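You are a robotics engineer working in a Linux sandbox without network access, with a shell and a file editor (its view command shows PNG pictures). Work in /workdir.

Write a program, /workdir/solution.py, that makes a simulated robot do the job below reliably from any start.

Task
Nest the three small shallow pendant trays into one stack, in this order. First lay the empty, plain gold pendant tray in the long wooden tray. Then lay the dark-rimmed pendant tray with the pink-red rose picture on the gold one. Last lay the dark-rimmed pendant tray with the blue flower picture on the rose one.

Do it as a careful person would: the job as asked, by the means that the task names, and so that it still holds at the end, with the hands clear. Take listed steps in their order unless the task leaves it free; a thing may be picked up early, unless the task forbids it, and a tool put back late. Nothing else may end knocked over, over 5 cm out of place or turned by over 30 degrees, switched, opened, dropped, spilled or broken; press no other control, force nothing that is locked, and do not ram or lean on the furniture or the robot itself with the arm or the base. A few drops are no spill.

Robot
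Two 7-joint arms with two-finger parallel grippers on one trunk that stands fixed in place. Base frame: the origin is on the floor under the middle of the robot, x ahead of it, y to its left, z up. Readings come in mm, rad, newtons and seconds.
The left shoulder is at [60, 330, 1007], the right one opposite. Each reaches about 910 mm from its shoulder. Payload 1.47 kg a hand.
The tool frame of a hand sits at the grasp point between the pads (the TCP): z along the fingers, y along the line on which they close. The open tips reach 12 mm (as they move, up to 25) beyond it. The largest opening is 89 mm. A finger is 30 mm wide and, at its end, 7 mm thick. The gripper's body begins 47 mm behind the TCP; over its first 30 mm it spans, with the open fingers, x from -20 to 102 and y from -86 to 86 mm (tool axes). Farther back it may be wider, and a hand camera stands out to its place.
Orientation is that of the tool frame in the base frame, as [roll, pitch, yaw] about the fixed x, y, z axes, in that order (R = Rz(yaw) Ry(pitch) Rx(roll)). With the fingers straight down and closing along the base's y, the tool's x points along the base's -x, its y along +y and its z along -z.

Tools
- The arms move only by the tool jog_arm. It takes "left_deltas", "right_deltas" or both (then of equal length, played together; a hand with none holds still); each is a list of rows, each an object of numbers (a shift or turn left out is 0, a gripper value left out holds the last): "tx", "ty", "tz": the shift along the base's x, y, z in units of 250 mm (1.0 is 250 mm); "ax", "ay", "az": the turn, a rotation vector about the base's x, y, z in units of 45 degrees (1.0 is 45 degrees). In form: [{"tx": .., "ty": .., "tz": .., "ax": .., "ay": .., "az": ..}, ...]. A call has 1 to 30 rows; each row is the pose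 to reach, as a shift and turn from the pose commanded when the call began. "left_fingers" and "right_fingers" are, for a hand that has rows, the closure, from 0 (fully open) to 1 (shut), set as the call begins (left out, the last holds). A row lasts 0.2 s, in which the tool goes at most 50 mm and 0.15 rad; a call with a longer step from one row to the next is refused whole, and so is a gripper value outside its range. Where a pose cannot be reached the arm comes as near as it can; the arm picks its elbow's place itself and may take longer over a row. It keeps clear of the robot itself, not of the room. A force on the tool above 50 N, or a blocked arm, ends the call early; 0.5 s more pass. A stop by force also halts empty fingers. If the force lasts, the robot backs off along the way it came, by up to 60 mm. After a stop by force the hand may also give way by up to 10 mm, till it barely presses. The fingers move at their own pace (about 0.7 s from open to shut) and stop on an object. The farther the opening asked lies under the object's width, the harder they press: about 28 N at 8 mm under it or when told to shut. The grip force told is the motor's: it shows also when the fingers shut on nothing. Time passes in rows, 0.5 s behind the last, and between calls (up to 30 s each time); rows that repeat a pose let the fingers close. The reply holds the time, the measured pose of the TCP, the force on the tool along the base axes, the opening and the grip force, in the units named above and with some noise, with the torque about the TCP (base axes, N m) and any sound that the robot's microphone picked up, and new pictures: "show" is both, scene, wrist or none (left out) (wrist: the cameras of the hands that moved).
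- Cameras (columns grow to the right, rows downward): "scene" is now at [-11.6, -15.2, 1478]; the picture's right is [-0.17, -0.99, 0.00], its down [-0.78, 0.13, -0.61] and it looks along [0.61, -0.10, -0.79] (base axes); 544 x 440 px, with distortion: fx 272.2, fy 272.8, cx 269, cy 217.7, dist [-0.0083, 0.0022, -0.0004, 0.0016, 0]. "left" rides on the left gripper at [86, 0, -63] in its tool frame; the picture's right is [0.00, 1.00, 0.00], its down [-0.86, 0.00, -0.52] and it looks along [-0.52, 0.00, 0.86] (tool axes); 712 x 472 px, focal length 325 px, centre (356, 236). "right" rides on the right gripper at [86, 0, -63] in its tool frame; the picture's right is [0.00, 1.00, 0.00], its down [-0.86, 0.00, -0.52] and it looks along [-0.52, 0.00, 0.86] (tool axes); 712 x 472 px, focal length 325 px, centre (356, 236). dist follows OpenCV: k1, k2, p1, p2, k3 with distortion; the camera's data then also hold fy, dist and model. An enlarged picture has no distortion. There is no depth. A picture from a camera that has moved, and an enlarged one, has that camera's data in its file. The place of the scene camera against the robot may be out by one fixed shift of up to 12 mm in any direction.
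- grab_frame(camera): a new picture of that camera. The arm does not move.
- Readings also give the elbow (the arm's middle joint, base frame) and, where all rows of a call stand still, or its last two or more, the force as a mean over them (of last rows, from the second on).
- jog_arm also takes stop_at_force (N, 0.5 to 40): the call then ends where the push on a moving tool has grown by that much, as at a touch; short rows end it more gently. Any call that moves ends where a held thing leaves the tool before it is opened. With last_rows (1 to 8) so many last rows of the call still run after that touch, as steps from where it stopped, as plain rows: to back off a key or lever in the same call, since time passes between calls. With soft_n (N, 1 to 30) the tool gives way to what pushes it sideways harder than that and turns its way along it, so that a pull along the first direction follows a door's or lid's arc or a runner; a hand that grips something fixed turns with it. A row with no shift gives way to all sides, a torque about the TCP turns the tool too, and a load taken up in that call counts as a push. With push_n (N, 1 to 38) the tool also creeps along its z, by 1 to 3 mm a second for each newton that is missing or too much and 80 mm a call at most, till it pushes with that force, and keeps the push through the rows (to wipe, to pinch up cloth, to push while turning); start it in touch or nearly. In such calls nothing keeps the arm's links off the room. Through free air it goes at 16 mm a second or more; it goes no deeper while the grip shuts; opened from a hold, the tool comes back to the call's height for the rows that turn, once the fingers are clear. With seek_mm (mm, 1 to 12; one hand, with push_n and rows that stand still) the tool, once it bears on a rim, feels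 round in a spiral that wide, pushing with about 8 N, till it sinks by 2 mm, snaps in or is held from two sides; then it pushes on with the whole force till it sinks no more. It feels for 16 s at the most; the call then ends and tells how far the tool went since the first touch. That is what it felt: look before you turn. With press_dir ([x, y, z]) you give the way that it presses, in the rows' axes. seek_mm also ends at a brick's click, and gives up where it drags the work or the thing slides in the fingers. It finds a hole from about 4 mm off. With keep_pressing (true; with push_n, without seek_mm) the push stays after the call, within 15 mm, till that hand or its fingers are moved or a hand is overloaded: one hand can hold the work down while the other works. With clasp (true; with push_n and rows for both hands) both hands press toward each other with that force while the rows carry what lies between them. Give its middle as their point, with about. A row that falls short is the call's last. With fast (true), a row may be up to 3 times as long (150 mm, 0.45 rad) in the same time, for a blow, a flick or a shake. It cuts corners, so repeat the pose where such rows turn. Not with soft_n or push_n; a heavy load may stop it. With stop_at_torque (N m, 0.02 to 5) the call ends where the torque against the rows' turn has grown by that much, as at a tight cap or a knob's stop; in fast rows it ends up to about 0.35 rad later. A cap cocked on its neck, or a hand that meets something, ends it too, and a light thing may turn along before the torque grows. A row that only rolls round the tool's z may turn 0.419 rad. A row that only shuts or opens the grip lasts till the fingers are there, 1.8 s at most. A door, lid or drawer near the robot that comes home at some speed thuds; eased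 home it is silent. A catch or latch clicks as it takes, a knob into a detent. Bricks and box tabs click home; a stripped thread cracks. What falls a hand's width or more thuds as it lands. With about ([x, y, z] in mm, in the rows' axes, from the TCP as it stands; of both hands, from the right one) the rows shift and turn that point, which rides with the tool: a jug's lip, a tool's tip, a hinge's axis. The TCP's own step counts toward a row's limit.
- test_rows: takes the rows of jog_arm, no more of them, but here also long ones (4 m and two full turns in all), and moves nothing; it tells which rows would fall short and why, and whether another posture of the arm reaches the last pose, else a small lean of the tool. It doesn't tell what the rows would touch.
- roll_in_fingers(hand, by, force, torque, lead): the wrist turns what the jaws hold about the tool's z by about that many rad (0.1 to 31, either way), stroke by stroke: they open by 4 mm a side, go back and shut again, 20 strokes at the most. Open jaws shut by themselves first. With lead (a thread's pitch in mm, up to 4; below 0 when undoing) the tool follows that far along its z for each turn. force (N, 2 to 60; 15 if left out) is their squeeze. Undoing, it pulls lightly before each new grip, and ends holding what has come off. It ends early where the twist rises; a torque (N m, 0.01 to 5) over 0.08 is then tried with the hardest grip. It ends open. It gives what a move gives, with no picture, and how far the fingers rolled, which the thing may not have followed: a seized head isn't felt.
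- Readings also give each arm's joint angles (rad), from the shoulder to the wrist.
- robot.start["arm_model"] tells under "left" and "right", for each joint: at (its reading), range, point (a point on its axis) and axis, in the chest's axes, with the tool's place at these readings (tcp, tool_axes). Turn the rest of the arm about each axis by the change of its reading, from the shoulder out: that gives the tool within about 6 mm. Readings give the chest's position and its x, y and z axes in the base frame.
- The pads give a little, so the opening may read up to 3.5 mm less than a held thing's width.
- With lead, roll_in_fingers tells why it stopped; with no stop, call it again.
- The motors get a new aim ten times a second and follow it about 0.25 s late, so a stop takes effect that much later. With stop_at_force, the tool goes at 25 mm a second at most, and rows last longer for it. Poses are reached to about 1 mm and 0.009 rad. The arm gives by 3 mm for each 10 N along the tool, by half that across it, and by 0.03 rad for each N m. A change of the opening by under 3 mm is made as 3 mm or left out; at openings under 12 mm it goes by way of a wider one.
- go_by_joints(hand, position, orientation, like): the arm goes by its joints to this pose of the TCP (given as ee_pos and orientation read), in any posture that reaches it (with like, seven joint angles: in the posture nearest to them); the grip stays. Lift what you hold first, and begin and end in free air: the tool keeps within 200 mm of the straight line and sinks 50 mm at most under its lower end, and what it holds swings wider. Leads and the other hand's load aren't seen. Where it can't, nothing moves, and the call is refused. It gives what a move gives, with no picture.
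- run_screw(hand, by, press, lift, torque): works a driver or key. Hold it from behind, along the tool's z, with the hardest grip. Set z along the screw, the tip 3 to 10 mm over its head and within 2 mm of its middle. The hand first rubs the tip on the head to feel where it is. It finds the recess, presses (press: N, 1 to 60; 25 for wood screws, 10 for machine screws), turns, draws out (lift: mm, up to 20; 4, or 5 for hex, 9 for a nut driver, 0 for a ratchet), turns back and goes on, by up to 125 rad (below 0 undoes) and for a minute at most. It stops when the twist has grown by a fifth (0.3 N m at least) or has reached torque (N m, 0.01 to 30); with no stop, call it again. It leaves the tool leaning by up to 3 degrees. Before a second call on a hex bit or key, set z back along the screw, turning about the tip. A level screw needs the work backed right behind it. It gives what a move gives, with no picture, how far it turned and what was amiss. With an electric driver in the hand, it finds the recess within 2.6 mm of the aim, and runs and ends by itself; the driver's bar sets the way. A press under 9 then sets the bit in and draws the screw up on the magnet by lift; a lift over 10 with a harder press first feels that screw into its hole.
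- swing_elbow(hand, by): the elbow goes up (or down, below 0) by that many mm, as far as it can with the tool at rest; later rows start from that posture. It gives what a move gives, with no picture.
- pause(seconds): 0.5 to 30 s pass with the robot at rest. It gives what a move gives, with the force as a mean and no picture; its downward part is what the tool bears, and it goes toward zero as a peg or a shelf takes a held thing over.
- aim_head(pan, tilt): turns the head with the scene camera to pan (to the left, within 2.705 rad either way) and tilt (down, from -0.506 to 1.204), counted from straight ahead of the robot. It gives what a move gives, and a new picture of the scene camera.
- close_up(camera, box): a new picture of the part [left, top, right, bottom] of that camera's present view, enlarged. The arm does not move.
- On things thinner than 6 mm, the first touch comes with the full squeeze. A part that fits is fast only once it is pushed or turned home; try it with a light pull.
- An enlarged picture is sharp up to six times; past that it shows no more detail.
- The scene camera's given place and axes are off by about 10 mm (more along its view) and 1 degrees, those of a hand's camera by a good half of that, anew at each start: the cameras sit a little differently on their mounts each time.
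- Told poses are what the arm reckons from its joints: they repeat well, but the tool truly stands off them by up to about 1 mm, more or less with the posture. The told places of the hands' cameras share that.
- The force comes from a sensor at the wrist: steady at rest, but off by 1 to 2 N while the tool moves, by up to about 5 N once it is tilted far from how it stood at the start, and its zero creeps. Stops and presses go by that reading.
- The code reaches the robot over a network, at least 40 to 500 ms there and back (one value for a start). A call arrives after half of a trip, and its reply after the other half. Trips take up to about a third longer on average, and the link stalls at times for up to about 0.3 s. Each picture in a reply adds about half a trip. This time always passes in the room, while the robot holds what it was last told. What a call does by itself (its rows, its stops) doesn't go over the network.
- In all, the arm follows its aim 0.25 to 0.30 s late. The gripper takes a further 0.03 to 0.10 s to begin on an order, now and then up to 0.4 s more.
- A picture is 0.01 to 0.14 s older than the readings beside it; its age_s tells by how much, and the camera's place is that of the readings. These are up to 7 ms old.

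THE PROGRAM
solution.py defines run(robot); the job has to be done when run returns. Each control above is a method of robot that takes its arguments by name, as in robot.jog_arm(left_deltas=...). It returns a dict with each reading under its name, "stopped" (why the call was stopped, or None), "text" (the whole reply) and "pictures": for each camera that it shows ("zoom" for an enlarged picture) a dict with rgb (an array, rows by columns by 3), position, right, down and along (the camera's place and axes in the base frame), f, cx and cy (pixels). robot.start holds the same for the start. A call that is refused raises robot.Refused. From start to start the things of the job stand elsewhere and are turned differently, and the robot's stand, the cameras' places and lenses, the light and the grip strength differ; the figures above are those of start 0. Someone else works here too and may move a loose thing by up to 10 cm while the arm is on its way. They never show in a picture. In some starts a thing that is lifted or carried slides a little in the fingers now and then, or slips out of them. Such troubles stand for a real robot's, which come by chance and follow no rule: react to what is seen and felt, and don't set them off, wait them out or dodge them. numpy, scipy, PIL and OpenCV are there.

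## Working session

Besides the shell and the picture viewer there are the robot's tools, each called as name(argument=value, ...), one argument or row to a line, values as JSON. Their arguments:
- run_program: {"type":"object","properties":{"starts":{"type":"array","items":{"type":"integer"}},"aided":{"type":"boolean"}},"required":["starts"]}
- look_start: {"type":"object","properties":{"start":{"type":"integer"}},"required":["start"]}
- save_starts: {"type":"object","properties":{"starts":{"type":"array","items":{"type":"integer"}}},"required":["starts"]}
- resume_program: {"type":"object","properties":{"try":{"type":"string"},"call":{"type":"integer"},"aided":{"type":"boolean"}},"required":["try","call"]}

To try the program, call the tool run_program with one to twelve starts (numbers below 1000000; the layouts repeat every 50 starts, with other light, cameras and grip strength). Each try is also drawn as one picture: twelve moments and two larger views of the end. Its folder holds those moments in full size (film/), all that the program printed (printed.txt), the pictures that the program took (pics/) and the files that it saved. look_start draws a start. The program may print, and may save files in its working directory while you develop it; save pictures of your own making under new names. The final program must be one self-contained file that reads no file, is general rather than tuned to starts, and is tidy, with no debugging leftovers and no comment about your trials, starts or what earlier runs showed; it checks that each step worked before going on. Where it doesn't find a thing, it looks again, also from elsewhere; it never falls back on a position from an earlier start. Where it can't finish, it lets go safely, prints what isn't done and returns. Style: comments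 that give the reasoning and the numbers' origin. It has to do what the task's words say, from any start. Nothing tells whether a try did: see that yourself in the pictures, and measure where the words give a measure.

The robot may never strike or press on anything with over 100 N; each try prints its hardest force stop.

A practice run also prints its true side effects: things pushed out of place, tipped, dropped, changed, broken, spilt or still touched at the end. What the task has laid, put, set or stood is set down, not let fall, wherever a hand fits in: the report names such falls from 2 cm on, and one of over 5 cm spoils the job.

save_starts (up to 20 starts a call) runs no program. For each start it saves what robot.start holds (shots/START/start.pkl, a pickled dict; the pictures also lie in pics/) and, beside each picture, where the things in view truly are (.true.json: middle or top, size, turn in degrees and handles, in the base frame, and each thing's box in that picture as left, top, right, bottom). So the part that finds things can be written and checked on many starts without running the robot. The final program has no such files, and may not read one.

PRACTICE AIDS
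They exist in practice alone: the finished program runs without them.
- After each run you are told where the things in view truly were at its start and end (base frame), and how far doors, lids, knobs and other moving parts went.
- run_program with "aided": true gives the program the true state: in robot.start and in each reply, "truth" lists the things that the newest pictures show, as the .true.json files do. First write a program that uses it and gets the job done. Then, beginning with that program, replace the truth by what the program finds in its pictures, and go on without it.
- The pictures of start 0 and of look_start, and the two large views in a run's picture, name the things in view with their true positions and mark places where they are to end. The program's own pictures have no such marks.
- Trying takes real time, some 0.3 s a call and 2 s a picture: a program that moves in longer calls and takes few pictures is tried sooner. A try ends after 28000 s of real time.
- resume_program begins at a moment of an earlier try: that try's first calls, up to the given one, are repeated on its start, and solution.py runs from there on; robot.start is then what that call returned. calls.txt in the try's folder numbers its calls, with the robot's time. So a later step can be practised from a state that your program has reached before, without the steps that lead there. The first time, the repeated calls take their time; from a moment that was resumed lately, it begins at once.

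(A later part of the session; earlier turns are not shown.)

```bash
cd /workdir && ls && cat mk.sh && wc -l dev/sol.py && sed -n 1,400p dev/sol.py
```

```text
b2.py
brief.py
collect.py
data.py
debug.txt
dev
eye2.py
eyeset.pkl
eyeset.py
lg.py
lib0.py
lib1.py
mk.sh
mont.py
pics
runs
shots
show.sh
simgoal.py
solution.py
start0
stats.py
tab.py
trayset.pkl
trayset.py
v
vis0.py
#!/bin/sh
# mk.sh [extra hook file]: dev build
cat dev/sol.py dev/harness.py $1 > solution.py
1110 dev/sol.py
"""Nest three pendant trays in the long wooden tray: the gold one, the rose on it, the blue flower on top.

The job runs as rounds of "look, decide, do one thing". A round finds the pendant whose turn it is and
either accepts it as laid, slides it to where it can be gripped, sets it down for the other hand, or lays
it. Since every round begins with a look, a slip or a thing moved by someone else costs only a round.

Lengths are in mm, angles in degrees, places in the base frame.
"""
from collections import namedtuple

import cv2
import numpy as np
from scipy.ndimage import gaussian_filter1d
from scipy.optimize import least_squares
from scipy.spatial.transform import Rotation

GOLD, ROSE, BLUE = ORDER = ("gold", "rose", "blue flower")

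# Sizes of the things. A pendant is a 32 x 3 dish with a rim of about 1 and an eyelet of 8 on one side;
# the wooden tray is 270 x 110 x 14, with walls of 5 and a floor of 4.
TABLE, TRAY_FLOOR, WALL_TOP = 760.0, 764.0, 774.0
RADIUS, PICTURE_RADIUS, THICK = 16.0, 14.9, 3.0
EYELET_AT, EYELET_RADIUS = 20.0, 3.5
TRAY_HALF, WALL = np.array([135.0, 55.0]), 5.0

# The hand. All places of a hand are those of its "tip": the point between the fingertips.
TIP = 25.0                    # the fingertips stand this far beyond the TCP at a pendant's width
WRIST = 260.0                 # from the tip back to the wrist
REACH = 705.0                 # from shoulder to wrist, as planned for; the arm is straight at 721
STRETCH = 716.0               # beyond this the hand leans back toward the shoulder
FULL_GAP = 89.0
OPEN_GAP = 45.0               # 6.5 of play on either side of a pendant, and still fits the tray
WIDE_GAP = 57.0               # also clears an eyelet that points at a finger
GRIP_GAP = 22.0               # 10 under the pendant's width gives the full squeeze
HOLD_GAP = 28.0               # held, the gap reads over this (the pads give up to 3.5); empty, GRIP_GAP
OPEN_TIPS = 1.5               # at OPEN_GAP the fingertips stand this much short of the tip
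FINGER_HALF, FINGER_THICK = 15.0, 10.0    # 7 thick at the end, about 10 at the height of the tray's wall
TWISTS = np.arange(20.0, 341.0, 5.0)      # the last joint's range leaves out 20 either side of twist 0
FINGERS_DOWN = Rotation.from_matrix(np.diag([-1.0, 1.0, -1.0]))

# Heights of the tip.
CARRY = WALL_TOP + 9          # just over the wall, so that a pendant that slips falls only 2 cm
HOVER = 800.0                 # a close look; what lies below is still seen past the fingers
LOOK = 890.0                  # shows 10 cm all round, as far as a thing may have been moved
SURVEY = 960.0                # shows the whole wooden tray
PARK = np.array([450.0, 660.0, 995.0])    # beside the scene camera's view of the table, over all on it

DISH_HOOK = 11.0              # the edge of the shut fingers meets the rim this far from a pendant's middle
DISH_TOUCH = DISH_HOOK - 4    # and is set into the dish with 4 to spare
SIGHT_OFFSET = 52.0           # the stack is sighted this far toward the hand camera: in full view, eyelets apart
APART = 70.0                  # between pendants' middles: leaves room for the open fingers round one of them
NESTED = 3.0                  # pendants count as nested within a tenth of their width
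FLAT = 4.0                    # a pendant with an edge up on another leans by 5.4 at least
STEEP = 16.0                  # a steeper one has its middle a whole thickness off the ground
ROUNDS = 60                   # a plain job takes 6 rounds; the rest is for slips and slides
ANGLES = np.arange(0.0, 360.0, 4.0)


Grip = namedtuple("Grip", "tip twist gap floor")


class Mishap(Exception):
    """A step did not work; the next round looks at how things stand."""


class Unfinished(Exception):
    """The job cannot be finished."""


# ---------------------------------------------------------------- geometry

def heading(degrees):
    angle = np.radians(degrees)
    return np.stack([np.cos(angle), np.sin(angle)], -1)


def square_axes(degrees):
    return heading(np.array([degrees, degrees + 90]))


def direction(xy):
    return np.degrees(np.arctan2(xy[..., 1], xy[..., 0]))


def length(vectors):
    return np.linalg.norm(vectors, axis=-1)


def skew(a, b):
    """The angle between two lines, 0 to 90."""
    return np.abs((a - b + 90) % 180 - 90)


def point(xy, z):
    xy = np.asarray(xy, float)[..., :2]
    return np.concatenate([xy, np.broadcast_to(z, xy.shape[:-1])[..., None]], -1)


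def grid(low, high, step):
    return np.stack(np.meshgrid(*(np.arange(a, b + step / 2, step) for a, b in zip(low, high)), indexing="ij"), -1)


def finger_sweep(side, gap, step=3):
    """The ground that the fingers pass over from this gap to a pendant's rim, counted from the tip."""
    sweep = grid((-FINGER_HALF, RADIUS), (FINGER_HALF, gap / 2 + FINGER_THICK), step).reshape(-1, 2)
    return np.r_[sweep, -sweep] @ square_axes(side)


class Tray:
    """The outline of the wooden tray."""

    def __init__(self, middle, yaw):
        self.middle, self.yaw = np.array(middle, float), yaw
        self.axes = square_axes(yaw)

    def outside(self, xy):
        """The distance from the outline, below zero within it."""
        beyond = np.abs((xy - self.middle) @ self.axes.T) - TRAY_HALF
        return length(np.maximum(beyond, 0)) + np.minimum(beyond.max(-1), 0)

    def off_wall(self, xy):
        return np.abs(self.outside(xy) + WALL / 2) - WALL / 2

    def carried(self, xy, before):
        """Where a place in the tray is now, if it was at xy when the tray lay as before."""
        turn = (self.yaw - before.yaw + 90) % 180 - 90
        return self.middle + (xy - before.middle) @ square_axes(turn)

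    def floor(self, xy):
        return np.where(self.outside(xy) < -WALL / 2, TRAY_FLOOR, TABLE)

    def takes_hand(self, xy):
        """Whether the open fingers fit between the walls here."""
        return self.outside(xy) < -WALL - OPEN_GAP / 2 - FINGER_THICK


class Disc:
    """The top face of a pendant. Its slope is the way its normal leans, in rad; its eyelet is a direction."""

    def __init__(self, centre, slope=(0.0, 0.0)):
        self.centre, self.slope = np.array(centre, float), np.array(slope, float)
        self.xy, self.top = self.centre[:2], self.centre[2]
        self.tilt = np.degrees(length(self.slope))
        self.flat, self.raised = self.tilt < FLAT, self.tilt > STEEP
        self.axes = Rotation.from_rotvec([-self.slope[1], self.slope[0], 0]).as_matrix().T
        self.eyelet = self.view = None

    def at(self, offsets):
        return self.centre + offsets @ self.axes[:2]

    def rays(self, radii):
        return self.at(heading(ANGLES)[:, None] * np.asarray(radii)[:, None])


# ---------------------------------------------------------------- pictures

class View:
    """A picture with the place and axes of its camera."""

    def __init__(self, picture):
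        self.rgb = np.asarray(picture["rgb"], np.float32)
        self.place = np.array(picture["position"], float)
        self.axes = np.array([picture[name] for name in ("right", "down", "along")], float)
        self.focal = np.array([picture["f"], picture.get("fy", picture["f"])])
        self.middle = np.array([picture["cx"], picture["cy"]])
        self.size = np.array(self.rgb.shape[1::-1])

    def pixels(self, points):
        local = (points - self.place) @ self.axes.T
        return self.middle + self.focal * local[..., :2] / np.maximum(local[..., 2:], 1e-3)

    def colours(self, points):
        """The colours at a table of points, and which of them are in the picture."""
        at = self.pixels(points) - 0.5
        inside = np.clip(at, 0, self.size - 1)
        return cv2.remap(self.rgb, inside.astype(np.float32), None, cv2.INTER_LINEAR), (at == inside).all(-1)

    def box(self, points):
        """The part of the picture to enlarge for these points; a sixth at least, as less is no sharper."""
        at = self.pixels(points).reshape(-1, 2)
        span = np.clip(at.max(0) - at.min(0), self.size / 6, self.size)
        corner = np.clip((at.max(0) + at.min(0) - span) / 2, 0, self.size - span)
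        return [int(v) for v in (*corner, *(corner + span))]


class Plan:
    """Pictures redrawn as seen from straight above, for things at height z."""

    def __init__(self, views, low, high, z, step):
        self.xy, self.step = grid(low, high, step), step
        self.rgb = np.zeros(self.xy.shape[:2] + (3,), np.float32)
        self.seen = np.zeros(self.xy.shape[:2], bool)
        for view in views:
            rgb, seen = view.colours(point(self.xy, z))
            self.rgb[seen & ~self.seen] = rgb[seen & ~self.seen]
            self.seen |= seen

    def band_mean(self, values, distance, inner, outer, reach):
        """Round every cell: the mean of values where distance(offset) is in a band, and the share seen."""
        reach = self.step * np.ceil(reach / self.step)
        distances = distance(grid((-reach, -reach), (reach, reach), self.step))
        kernel = ((distances >= inner) & (distances <= outer)).astype(np.float32)
        total, share = (cv2.filter2D((layer * self.seen).astype(np.float32), -1, kernel / kernel.sum(),
                                     borderType=cv2.BORDER_CONSTANT) for layer in (values, 1))
        return total / np.maximum(share, 0.05), share

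    def ring_mean(self, values, inner, outer):
        return self.band_mean(values, length, inner, outer, outer)


def tints(rgb):
    """Yellowness, redness and lightness as logarithms, so that the first two don't change with the light."""
    r, g, b = np.moveaxis(np.log(rgb + 8), -1, 0)    # the 8 keeps the grain of black parts colourless
    return g - b, r - g, (r + g + b) / 3


def goldness(rgb):
    """About 0.6 on gold, 0.45 where it glares, and near 0 on wood, which is as red as it is yellow."""
    yellow, red, _ = tints(rgb)
    return yellow - np.abs(red)


def likeness(rgb, kind):
    """0 to 1: how far a colour is that of this pendant's face."""
    yellow, red, _ = tints(rgb)
    if kind == GOLD:
        return np.clip((goldness(rgb) - 0.1) / 0.35, 0, 1)
    if kind == ROSE:    # red less yellow is 0.8 on the rose and 0 on wood; purple has far less yellow
        return np.clip((red - yellow - 0.25) / 0.3, 0, 1) * (yellow > -0.35)
    return np.clip((-yellow - 0.05) / 0.2, 0, 1) * (red < 0.1)    # the flower's yellowness is -0.4


def brownness(rgb):
    """About 0.3 on the wooden tray and 0.1 on the whitewashed table."""
    yellow, red, _ = tints(rgb)
    return np.clip(np.minimum(yellow + 0.05, red), 0, 0.35)


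def find_blobs(plan, kind):
    """Pendant-sized patches of the right colour as (score, place), best first. A pendant scores near 1."""
    like = likeness(plan.rgb, kind)
    inside, share = plan.ring_mean(like, 0, 14 if kind == GOLD else 11)
    around = plan.ring_mean(like, 17, 26)[0]
    if kind == GOLD:
        score = inside - around
    else:    # a flower fills about half of its picture, and has a dark border
        light = tints(plan.rgb)[2]
        dark = plan.ring_mean(light, 18, 24)[0] - plan.ring_mean(light, 11, 14)[0]
        score = 2 * np.maximum(inside - 3 * around, 0) * np.clip(0.4 + dark, 0, 1)
    score[share < 0.8] = 0
    blobs = []
    while score.max() > 0.15 and len(blobs) < 4:
        cell = np.unravel_index(score.argmax(), score.shape)
        blobs.append((score[cell], plan.xy[cell]))
        score[length(plan.xy - plan.xy[cell]) < 25] = 0
    return blobs


def rim_edges(view, disc, kind, reach, blur):
    """The best edge on each ray, within reach of the disc's: the gold one's outline, or a picture's border."""
    step, margin = 0.05, 20
    radius = RADIUS if kind == GOLD else PICTURE_RADIUS
    radii = radius + np.arange(-reach / step - margin, reach / step + margin) * step
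    points = disc.rays(radii)
    rgb, seen = view.colours(points)
    rgb = gaussian_filter1d(rgb, blur / step, axis=1)
    if kind == GOLD:
        signal = -3 * np.clip(goldness(rgb), 0.05, 0.5)
    else:    # from the black border to the rim, both the light and the share of gold in it jump
        signal = np.log(np.maximum(rgb[..., :2].min(-1) - rgb[..., 2], 0) + 8) + tints(rgb)[2]
    shift = int(2 * blur / step)
    rise = gaussian_filter1d(np.roll(signal, -shift, 1) - np.roll(signal, shift, 1), blur / step, axis=1) * seen
    rays, best = np.arange(len(ANGLES)), margin + rise[:, margin:-margin].argmax(1)
    return points[rays, best], radii[best], rise[rays, best] > 0.3    # grain stays well under 0.3


def on_one_oval(radii, strong):
    """The largest set of edges that one oval (two harmonics through five spread rays) passes within 0.6."""
    count = len(ANGLES)
    waves = np.c_[np.ones(count), heading(ANGLES), heading(2 * ANGLES)]
    random = np.random.default_rng(0)
    picks = (np.arange(5) * count // 5 + random.integers(0, count, (200, 1)) + random.integers(-5, 6, (200, 5))) % count
    ovals = np.linalg.solve(waves[picks], radii[picks][..., None])[..., 0] @ waves.T
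    agree = (np.abs(ovals - radii) < 0.6) & strong
    return agree[agree.sum(1).argmax()]


def rim_misfit(view, disc, kind, edges):
    sight, rays = view.place - disc.centre, edges - view.place
    offsets = sight - rays * ((sight @ disc.axes[2]) / (rays @ disc.axes[2]))[:, None]
    radii = length(offsets)
    if kind != GOLD:
        return radii - PICTURE_RADIUS
    # The side wall that faces the camera may or may not look gold, so the edge may lie anywhere across it.
    side = np.maximum(THICK * (offsets @ sight) / radii / (sight @ disc.axes[2]), 0)
    return radii - np.clip(radii, RADIUS, RADIUS + side)


def fit_pendant(view, kind, disc):
    """The pendant that lies about as disc does, or None. The rim's known size gives its distance."""
    pixel = length(disc.centre - view.place) / view.focal[0]
    blur = np.clip(0.6 * pixel, 0.15, 0.45)
    for reach in (8, 5, 2.5, 2.5 if kind == GOLD else 0.8):
        edges, radii, use = rim_edges(view, disc, kind, reach, blur)
        rough = reach > 3
        if rough:
            use = on_one_oval(radii, use)
        if use.mean() < 0.3:
            return None
        # An oval fits two tilts; the slope as an extra misfit picks the flatter.
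        fit = least_squares(lambda p: np.r_[rim_misfit(view, Disc(p[:3], p[3:]), kind, edges[use]), p[3:]],
                            np.r_[disc.centre, disc.slope], loss="cauchy", f_scale=0.6 if rough else 0.15,
                            x_scale=[1, 1, 5, 0.1, 0.1], max_nfev=40)
        disc = Disc(fit.x[:3], fit.x[3:])
        if disc.tilt > 80:
            return None
    round_share = np.mean(use & (np.abs(rim_misfit(view, disc, kind, edges)) < 0.15 + pixel / 2))
    face = likeness(view.colours(disc.rays(np.sqrt(np.arange(4, 140, 8.0))))[0], kind).mean(1)
    # Fingers may hide a third of the rim. Gold fills its whole face, a flower about half of it.
    if round_share < 0.55 or face.mean() < (0.8 if kind == GOLD else 0.12):
        return None
    # The eyelet is the place where a small ring is gold and its hole or its surroundings are not.
    centres, arcs = heading(ANGLES)[:, None] * EYELET_AT, heading(ANGLES[:, None] + np.arange(-100, 101, 10))
    ring, hole, beyond = (likeness(view.colours(disc.at(centres + radius * arcs))[0], GOLD).mean(1)
                          for radius in (EYELET_RADIUS, EYELET_RADIUS - 2, EYELET_RADIUS + 2))
    score = ring - np.minimum(hole, beyond)
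    if kind != GOLD:    # a neighbour's may lie as near, but its own is 50 (give or take 25) clockwise of the flower
        score += 10 * np.minimum(heading(ANGLES + 50 - direction(face @ heading(ANGLES)))[:, 0], heading(25)[0])
    disc.eyelet, disc.view = ANGLES[score.argmax()], view
    return disc


def overhang(disc, layers):
    """How far a pendant under this one lies off its middle; 0 if no rim shows beside the stack."""
    lower = disc.centre - [0, 0, THICK]
    sight = (disc.view.place - lower)[:2] / (disc.view.place - lower)[2]
    shifts = grid((-24, -24), (24, 24), 0.5).reshape(-1, 1, 2)
    rim, beyond = (shifts + radius * heading(ANGLES[::2]) for radius in (RADIUS - 0.5, RADIUS + 1.5))
    heights = np.linspace(THICK, -THICK * layers, 5)
    shows = np.min([length(rim + height * sight) for height in heights], 0) > RADIUS + 0.5
    on_rim, off_rim = (likeness(disc.view.colours(lower + point(at, 0))[0], GOLD) for at in (rim, beyond))
    # An arc has to be a third of the circle at least, so that eyelets alone stay under a half.
    score = ((on_rim - off_rim) * shows).sum(1) / np.maximum(shows.sum(1), shows.shape[1] / 3)
    return length(shifts[score.argmax(), 0]) if score.max() > 0.5 else 0.0


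def is_nested(disc, layers):
    """Whether a pendant lies flat on so many others, with none of them sticking out under it."""
    return layers == 0 or (disc.flat and overhang(disc, layers) <= NESTED)


def find_tray(views, low, high):
    """Where an outline of the tray's size best parts brown from not brown; None if it does nowhere."""
    plan = Plan(views, low, high, (TABLE + WALL_TOP) / 2, 4.0)
    light = tints(plan.rgb)[2]
    brown = brownness(plan.rgb) * (1 + np.clip(np.median(light) - light, 0, 0.5))    # brown streaks are lighter
    best, tray = 0.08, None    # half of what the tray scores
    for yaw in range(0, 180, 5):
        (inside, share), (around, _) = (plan.band_mean(brown, Tray((0, 0), yaw).outside, *band, 170)
                                        for band in ((-24, 0), (0, 20)))
        score = (inside - around) * np.minimum(share / 0.8, 1)
        cell = np.unravel_index(score.argmax(), score.shape)
        if score[cell] > best:
            best, tray = score[cell], Tray(plan.xy[cell], yaw)
    return tray


def refine_tray(view, tray):
    """The same in narrow bands along the outline that this camera sees, good to a mm or two."""
    spots, normals = [], []
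    for normal in ((1, 0), (-1, 0), (0, 1), (0, -1)):
        along = np.abs(normal[::-1])
        half = TRAY_HALF @ along - 4
        spots.append(TRAY_HALF * normal + np.arange(-half, half, 3.0)[:, None] * along)
        normals.append(np.broadcast_to(normal, spots[-1].shape))
    spots, normals = np.vstack(spots), np.vstack(normals)

    def browner_outside(pose, band):
        axes = Tray(pose[:2], pose[2]).axes
        xy, out = pose[:2] + spots @ axes, normals @ axes
        # The outline is the foot of a wall that faces the camera, and the rounded top of one that faces away.
        z = np.where(((view.place[:2] - xy) * out).sum(1) > 0, TABLE, WALL_TOP - 2)
        across = np.linspace(-band, band, 12)
        rgb, seen = view.colours(point(xy[:, None] + across[:, None] * out[:, None], z[:, None]))
        return np.mean(brownness(rgb) @ np.sign(across) * seen.all(1))

    pose = np.r_[tray.middle, tray.yaw]
    for band, step in ((8, 3.0), (4, 1.0)):    # a quarter of a degree moves the ends by 0.6 mm
        poses = pose + step * grid((-3, -3, -3), (3, 3, 3), 1).reshape(-1, 3) * [1, 1, 0.25]
        pose = min(poses, key=lambda pose: browner_outside(pose, band))
    return Tray(pose[:2], pose[2])


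def find_front_edge(plan):
    """The table's near edge as (x at y = 0, slope): the line where dark, yellow wood turns into the pale top."""
    yellow, _, light = tints(plan.rgb)
    x, y = plan.xy[..., 0], plan.xy[..., 1]
    band, lines = int(16 / plan.step), []    # the table's front face looks about twice that wide
    for slope in np.arange(-0.12, 0.121, 0.005):
        row = np.round((x - slope * y - x.min()) / plan.step).astype(int)
```

```bash
cd /workdir && sed -n 400,780p dev/sol.py
```

```text
        row = np.round((x - slope * y - x.min()) / plan.step).astype(int)
        use = plan.seen & (row >= 0) & (np.abs(y) < 450)
        paleness = np.bincount(row[use], (light - 2 * yellow)[use]) / np.maximum(np.bincount(row[use]), 1)
        rise = np.convolve(paleness[:len(paleness) // 2], [1] * band + [-1] * band, "valid")
        lines.append((rise.max(), x.min() + (rise.argmax() + band) * plan.step, slope))
    return np.array(max(lines)[1:])


class Camera:
    """A camera of the robot. For a hand's camera, mount holds how it sits off its told place and axes."""

    def __init__(self, robot, name, arm=None):
        self.robot, self.name, self.arm = robot, name, arm
        self.mount = np.zeros(6)    # shift and rotation vector, in the tool's axes
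        self.calibrated = False

    def corrected(self, picture):
        view = View(picture)
        if self.arm:
            view.place += self.arm.rotation.apply(self.mount[:3])
            view.axes = Rotation.from_rotvec(self.arm.rotation.apply(self.mount[3:])).apply(view.axes)
        return view

    def grab(self):
        return self.corrected(self.robot.grab_frame(camera=self.name)["pictures"][self.name])

    def enlarge(self, view, points):
        return self.corrected(self.robot.close_up(camera=self.name, box=view.box(points))["pictures"]["zoom"])

    def measure(self, view, kind, guess):
        """The pendant that lies about as guess does, fitted in an enlarged picture; else None."""
        disc = fit_pendant(self.enlarge(view, Disc(guess.centre).rays([30.0])), kind, guess)
        # The round charms on the table are a fifth wider, so they would seem a sixth nearer than they are.
        if disc and abs(length(disc.centre - view.place) / length(guess.centre - view.place) - 1) < 0.11:
            return disc
        return None

    def search(self, view, kind, near, radius, top=TRAY_FLOOR):
        """The pendant within radius of near, or None; of look-alikes the nearer are tried first."""
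        blobs = find_blobs(Plan([view], near - radius - 30, near + radius + 30, top, 1.5), kind)
        for _, xy in sorted(blobs, key=lambda blob: length(blob[1] - near) / 300 - blob[0]):
            disc = self.measure(view, kind, Disc(point(xy, top)))
            if disc:
                return disc
        return None

    def calibrate(self, sightings, top):
        """Fit the mount so that sightings (tool rotation, disc) of one pendant, whose top is known, agree."""
        told = [(rotation, disc.view.place - rotation.apply(self.mount[:3]),
                 Rotation.from_rotvec(-self.mount[3:]).apply(rotation.inv().apply(disc.centre - disc.view.place)))
                for rotation, disc in sightings]

        def misfit(p):
            places = [place + rotation.apply(p[:3] + Rotation.from_rotvec(p[3:6]).apply(ray))
                      for rotation, place, ray in told]
            # A sighting is good to 0.5 mm, the mount's place to about 8 mm and its axes to 0.01 rad.
            return np.r_[(places - point(p[6:], top)).ravel(), p[:3] * 0.5 / 8, p[3:6] * 0.5 / 0.01]

        fit = least_squares(misfit, np.r_[self.mount, sightings[0][1].xy], x_scale=[1] * 3 + [0.01] * 3 + [1] * 2)
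        if np.abs(fit.fun).max() < 2.5:    # else the pendant was moved in between
            self.mount, self.calibrated = fit.x[:6], True


# ---------------------------------------------------------------- arms

class Arm:
    """An arm, moved by the place of its tip, its twist and its lean.

    The twist is the hand's turn about the vertical, 0 with the hand camera toward the shoulder. Counted that
    way it follows the last joint, so paths that stay within TWISTS never meet that joint's stops.
    The lean is a level vector: the way the wrist leans from over the tip, as long as the angle.
    """

    def __init__(self, robot, side):
        self.robot, self.side, self.reply = robot, side, robot.start
        self.sign = 1 if side == "left" else -1
        self.shoulder = np.array(robot.start["chest position"]) + robot.start["arm_model"][side]["point"][0]
        self.camera = Camera(robot, side, self)
        self.parked = False

    def reading(self, name):
        return self.reply[f"{self.side}_{name}"]

    @property
    def rotation(self):
        return Rotation.from_euler("xyz", self.reading("orientation"))

    @property
    def tip(self):
        return self.reading("ee_pos") + self.rotation.apply([0, 0, TIP])

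    @property
    def lean(self):
        back = self.rotation.apply([0, 0, -1])
        return heading(direction(back)) * np.degrees(np.arctan2(length(back[:2]), back[2]))

    @property
    def twist(self):
        turn = (self.attitude(self.tip, 0, self.lean).inv() * self.rotation).as_rotvec(degrees=True)
        return -turn[2] % 360

    def distance(self, xy):
        return length(xy[..., :2] - self.shoulder[:2])

    def camera_side(self, xy, twist):
        """The direction from the tip to the hand camera; the jaws close square to it."""
        return direction(xy[..., :2] - self.shoulder[:2]) + 180 + twist

    def attitude(self, tip, twist, lean):
        return (Rotation.from_rotvec([-lean[1], lean[0], 0], degrees=True)
                * Rotation.from_euler("z", self.camera_side(tip, twist) - 180, degrees=True) * FINGERS_DOWN)

    def within_reach(self, xy, z):
        """The nearest place to xy at height z that the upright hand reaches."""
        radius = np.sqrt(REACH ** 2 - (z + WRIST - self.shoulder[2]) ** 2)
        return point(self.shoulder[:2] + (xy - self.shoulder[:2]) * min(1, radius / self.distance(xy)), z)

    def least_lean(self, xy):
        angle = np.degrees(np.arcsin(np.clip((self.distance(xy) - STRETCH) / WRIST, 0, 0.5)))
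        return angle * heading(direction(self.shoulder[:2] - xy[:2]))

    def jog(self, rows, gap=None, **options):
        if gap is not None:
            options[f"{self.side}_fingers"] = 1 - gap / FULL_GAP
        self.reply = self.robot.jog_arm(**{f"{self.side}_deltas": rows}, **options)
        self.parked = False
        return self.reply["stopped"]

    def go(self, tip, twist=None, lean=None, step=45.0, **options):
        """Go straight to a pose in rows of step mm and 7 degrees at most; tell why it stopped early, if so."""
        start = np.r_[self.tip, self.twist, self.lean]
        end = np.r_[tip, start[3] if twist is None else twist, self.least_lean(tip) if lean is None else lean]
        turn = abs(end[3] - start[3]) + length(end[4:] - start[4:]) + np.degrees(length(end[:2] - start[:2]) / 450)
        count = int(max(length(end[:3] - start[:3]) / step, turn / 7)) + 1
        path = np.linspace(start, end, count + 1)[1:]
        for part in np.array_split(path, -(-count // 30)):
            rows = []
            for pose in part:
                attitude = self.attitude(pose[:3], pose[3], pose[4:])
                shift = pose[:3] - attitude.apply([0, 0, TIP]) - self.reading("ee_pos")
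                turn = (attitude * self.rotation.inv()).as_rotvec(degrees=True)
                rows.append(dict(zip(("tx", "ty", "tz", "ax", "ay", "az"), np.r_[shift / 250, turn / 45].tolist())))
            stopped = self.jog(rows, **options)
            if stopped:
                return stopped
        return None

    def move(self, tip, twist=None, lean=None, **options):
        """Go through free air, and make sure of arriving."""
        stopped = self.go(tip, twist, lean, **options)
        if stopped or length(self.tip - tip) > 6:
            raise Mishap(stopped or "the hand fell short")

    def touch_down(self, tip, lean=None):
        """Lower the tip onto what it should meet at tip; tell how much higher it met something, or None."""
        # Briskly to 6 mm over it, then at 1.5 mm a row, so that the late stop overshoots by 2 mm only.
        for height, step, force in ((6, 5.0, 3.0), (-8, 1.5, 1.5)):
            if self.go(tip + [0, 0, height], lean=lean, step=step, stop_at_force=force):
                return self.tip[2] - tip[2]
        return None

    def settle(self, tip):
        """Make up the last of the height: a pose is reached to about 1 mm, but told to 0.1."""
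        for _ in range(4):
            if abs(self.tip[2] - tip[2]) > 0.3:
                self.go(tip)

    def set_gap(self, gap):
        self.jog([{"tz": 0.0}], gap)

    def rise(self, z):
        """Straight up to z if the hand is lower, keeping its lean."""
        if self.tip[2] < z - 2:
            self.go(point(self.tip, z), lean=self.lean, step=15.0)

    def look_from(self, xy, z, twist=None, gap=FULL_GAP):
        """A picture from over xy, or from as near as the arm gets."""
        self.rise(HOVER)
        self.move(self.within_reach(xy, z), twist, gap=gap)
        return self.camera.grab()

    def home(self):
        """To the parking place, in the posture with the elbow up and the arm in one upright plane."""
        tip = PARK * [1, self.sign, 1]
        attitude = self.attitude(tip, 40, (0, 0))
        bearing = np.radians(direction(tip - self.shoulder))
        posture = [-self.sign * bearing, -0.1, 0, 2.0, 0, 1.25, self.sign * np.radians(40 - 180)]
        try:
            self.reply = self.robot.go_by_joints(
                hand=self.side, position=(tip - attitude.apply([0, 0, TIP])).tolist(),
                orientation=attitude.as_euler("xyz").tolist(), like=[float(angle) for angle in posture])
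        except self.robot.Refused:
            self.go(tip, 40)
        self.parked = True

    def park(self):
        if not self.parked:
            self.rise(HOVER)
            self.go(self.within_reach(self.tip[:2], max(self.tip[2], LOOK)), gap=FULL_GAP)
            self.go(PARK * [1, self.sign, 1], 40)
            self.home()


# ---------------------------------------------------------------- the job

class Job:
    def __init__(self, robot):
        self.robot = robot
        self.arms = [Arm(robot, "left"), Arm(robot, "right")]
        self.scene = Camera(robot, "scene")
        self.last_seen = {}         # kind -> place
        self.obstacles = []         # other pendants near the one in question
        self.tray = None
        self.edge = None            # the table's front edge: x at y = 0, and slope
        self.surveyed = False       # whether tray and edge are still as the scene camera told them
        self.pin = None             # (the goal, how the tray lay then)
        self.level = 0              # how many pendants lie as they should
        self.set_down = {}          # kind -> where a hand has let go of it at its goal
        self.holding = None         # (arm, where its pendant lay) while one is in the fingers
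        self.tried = []             # where the pendant whose turn it is lay at each go at it

    # ---- finding things

    def survey(self, tilt=0.75):
        """Find all with the scene camera. Its places can be 35 mm out, so they only tell the hands where to look."""
        for arm in self.arms:
            arm.park()
        view = View(self.robot.aim_head(pan=0.0, tilt=tilt)["pictures"]["scene"])
        low, high = np.array([400.0, -700.0]), np.array([980.0, 700.0])    # all that the arms can get at
        tiles = [self.scene.enlarge(view, point(grid((low[0], y - 270), (high[0], y + 270), 20), TABLE))
                 for y in (0, 470, -470)]
        plan = Plan(tiles, low, high, TABLE + THICK, 2.0)
        self.edge = find_front_edge(plan)
        self.tray, self.surveyed = find_tray(tiles, low, high), True
        for kind in ORDER[self.level:]:
            blobs = [xy for _, xy in find_blobs(plan, kind)]
            proven = (xy for xy in blobs if self.scene.measure(view, kind, Disc(point(xy, TABLE + THICK))))
            self.last_seen[kind] = next(proven, blobs[0] if blobs else None)

    def survey_tray(self):
        for tilt in (0.75, 0.9, 0.6):
            self.survey(tilt)
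            if self.tray:
                return
        raise Unfinished("the wooden tray is not to be seen")

    def measure_tray(self, arm):
        for _ in range(3):
            near, twist = self.tray.middle, arm.twist
            view = arm.look_from(near + 50 * heading(arm.camera_side(near, twist)), SURVEY)
            tray = find_tray([view], near - 280, near + 280)
            if tray is None:
                self.survey_tray()
                continue
            self.tray = refine_tray(view, tray)
            shift = self.tray.middle - near
            if self.surveyed and length(shift) < 60:    # the scene camera's error is the same at the edge
                self.edge[0] += shift[0]
            self.surveyed = False
            if length(shift) < 45:    # else part of it may have been out of view
                if self.level == 0 and length(self.goal() - self.pin[0]) > 10:
                    self.choose_goal()
                return
        raise Mishap("the hand camera does not find the wooden tray")

    def places_to_look(self, kind):
        if self.last_seen[kind] is not None:
            yield self.last_seen[kind]
        self.survey_tray()
        if self.last_seen[kind] is not None:
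            yield self.last_seen[kind]
        for y in (450, 150, -150, -450):    # then the whole front of the table, a hand's view at a time
            yield np.array([self.edge[0] + 130, y])

    def locate(self, kind):
        """Find a pendant with the calibrated camera of the hand that is to deal with it."""
        for xy in self.places_to_look(kind):
            # It may lie farther off, or lean so that it shows only from another side.
            outlook, other_outlooks = (LOOK, None), [(SURVEY, 60), (LOOK, 180), (LOOK, 290)]
            for _ in range(10):
                arm = self.take_arm(xy)
                view = arm.look_from(xy, *outlook)
                disc = arm.camera.search(view, kind, xy, 170)
                if disc is None:
                    if not other_outlooks:
                        break
                    outlook = other_outlooks.pop(0)
                    continue
                settled = outlook[0] == LOOK and length(disc.xy - xy) < 40 and self.arm_for(disc.xy) is arm
                xy = self.last_seen[kind] = disc.xy
                outlook = LOOK, None
                if settled and not arm.camera.calibrated:
                    self.calibrate(arm, kind, disc)
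                elif settled:
                    self.note_obstacles(view, kind, xy)
                    return arm, disc
        raise Unfinished(f"the {kind} pendant is not to be found")

    def note_obstacles(self, view, kind, xy):
        plan = Plan([view], xy - 200, xy + 200, TRAY_FLOOR, 2.0)
        self.obstacles = [at for other in ORDER if other != kind for score, at in find_blobs(plan, other)
                          if score > 0.4 and length(at - xy) > RADIUS]

    def see_again(self, arm, view, kind, disc):
        """A closer look at a pendant, which also tells that nobody has moved it meanwhile."""
        seen = arm.camera.measure(view, kind, disc)
        if seen is None and disc.raised:    # from close by, that may be seen edge on
            return disc
        if seen is None or length(seen.xy - disc.xy) > 6:
            raise Mishap(f"the {kind} pendant is not where it was seen")
        return seen

    def calibrate(self, arm, kind, disc):
        """A hand camera sits up to 15 mm off its told place; one pendant seen from three poses tells how."""
        sightings = [(arm.rotation, disc)]
        for height, twist in ((LOOK, 105), (HOVER, 65), (LOOK, 25)):
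            seen = arm.camera.search(arm.look_from(disc.xy, height, twist), kind, disc.xy, 30)
            if seen:
                sightings.append((arm.rotation, seen))
        if len(sightings) < 3:
            return
        if self.tray.off_wall(disc.xy) < 70:    # too near to tell what it lies on
            self.measure_tray(arm)
        layers = self.level + 1 if disc.flat and length(disc.xy - self.goal()) < 2 * RADIUS else 1
        lean = 0 if disc.flat else RADIUS * np.sin(length(disc.slope))
        arm.camera.calibrate(sightings, self.tray.floor(disc.xy) + layers * THICK + lean)

    # ---- choosing hands and places

    def others(self, kind):
        return [at for other, at in self.last_seen.items() if other != kind and at is not None]

    def choose_goal(self):
        """Near the tray's middle and clear of the other pendants; within reach of an arm, or better of both."""
        offsets = grid((-90, -10), (90, 10), 5).reshape(-1, 2)    # where the open fingers fit, with 7 to spare
        spots = self.tray.middle + offsets @ self.tray.axes
        nearer, farther = np.sort([arm.distance(spots) for arm in self.arms], 0)
        cost = (np.abs(offsets) @ [1, 4] + 10 * np.maximum(nearer - REACH + 15, 0) + 60 * (farther > REACH - 5)
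                + 10 * np.maximum(RADIUS - self.off_edge(spots), 0))
        for at in self.others(GOLD):
            cost += 20 * (self.tray.outside(at) < 0) * np.maximum(APART - length(spots - at), 0)
        self.pin = spots[cost.argmin()], self.tray

    def goal(self):
        """Where the pendant whose turn it is has to go. That place moves with the tray."""
        return self.tray.carried(*self.pin)

    def can_lay(self, arm):
        """Whether this arm reaches the goal, or else comes nearest to that."""
        goal = self.goal()
        return arm.distance(goal) <= max(STRETCH, min(other.distance(goal) for other in self.arms) + 10)

    def arm_for(self, xy):
        """One that can take a pendant from this place to the goal, else the nearer; rather the one at work."""
        return min(self.arms, key=lambda arm: (arm.distance(xy) > REACH or not self.can_lay(arm),
                                               arm.distance(xy) + 60 * arm.parked * (arm.distance(xy) < REACH)))

    def take_arm(self, xy):
        """The arm for this place, with the other out of its way."""
        arm = self.arm_for(xy)
        for other in self.arms:
            if other is not arm:
                other.park()
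        return arm

    def off_edge(self, xy):
        """The distance behind the table's front edge, less the 10 that this may be out by."""
        return xy[..., 0] - self.edge[0] - self.edge[1] * xy[..., 1] - 10

    def clearances(self, xy):
        """The distances to the wall and to each other pendant; 2 less for those, as their eyelets may be anywhere."""
        pendants = self.obstacles + [self.goal()] * (self.level > 0)    # the stack may be half hidden
        return np.array([self.tray.off_wall(xy)] + [length(xy - at) - RADIUS - 2 for at in pendants])

    def room(self, xy):
        return self.clearances(xy).min(0)

    def crowding(self, xy):
        """By how much a place lacks room for the open fingers at any twist (36 mm) and some to spare."""
        return np.maximum(42 - np.minimum(self.room(xy), self.off_edge(xy) + RADIUS), 0)
```

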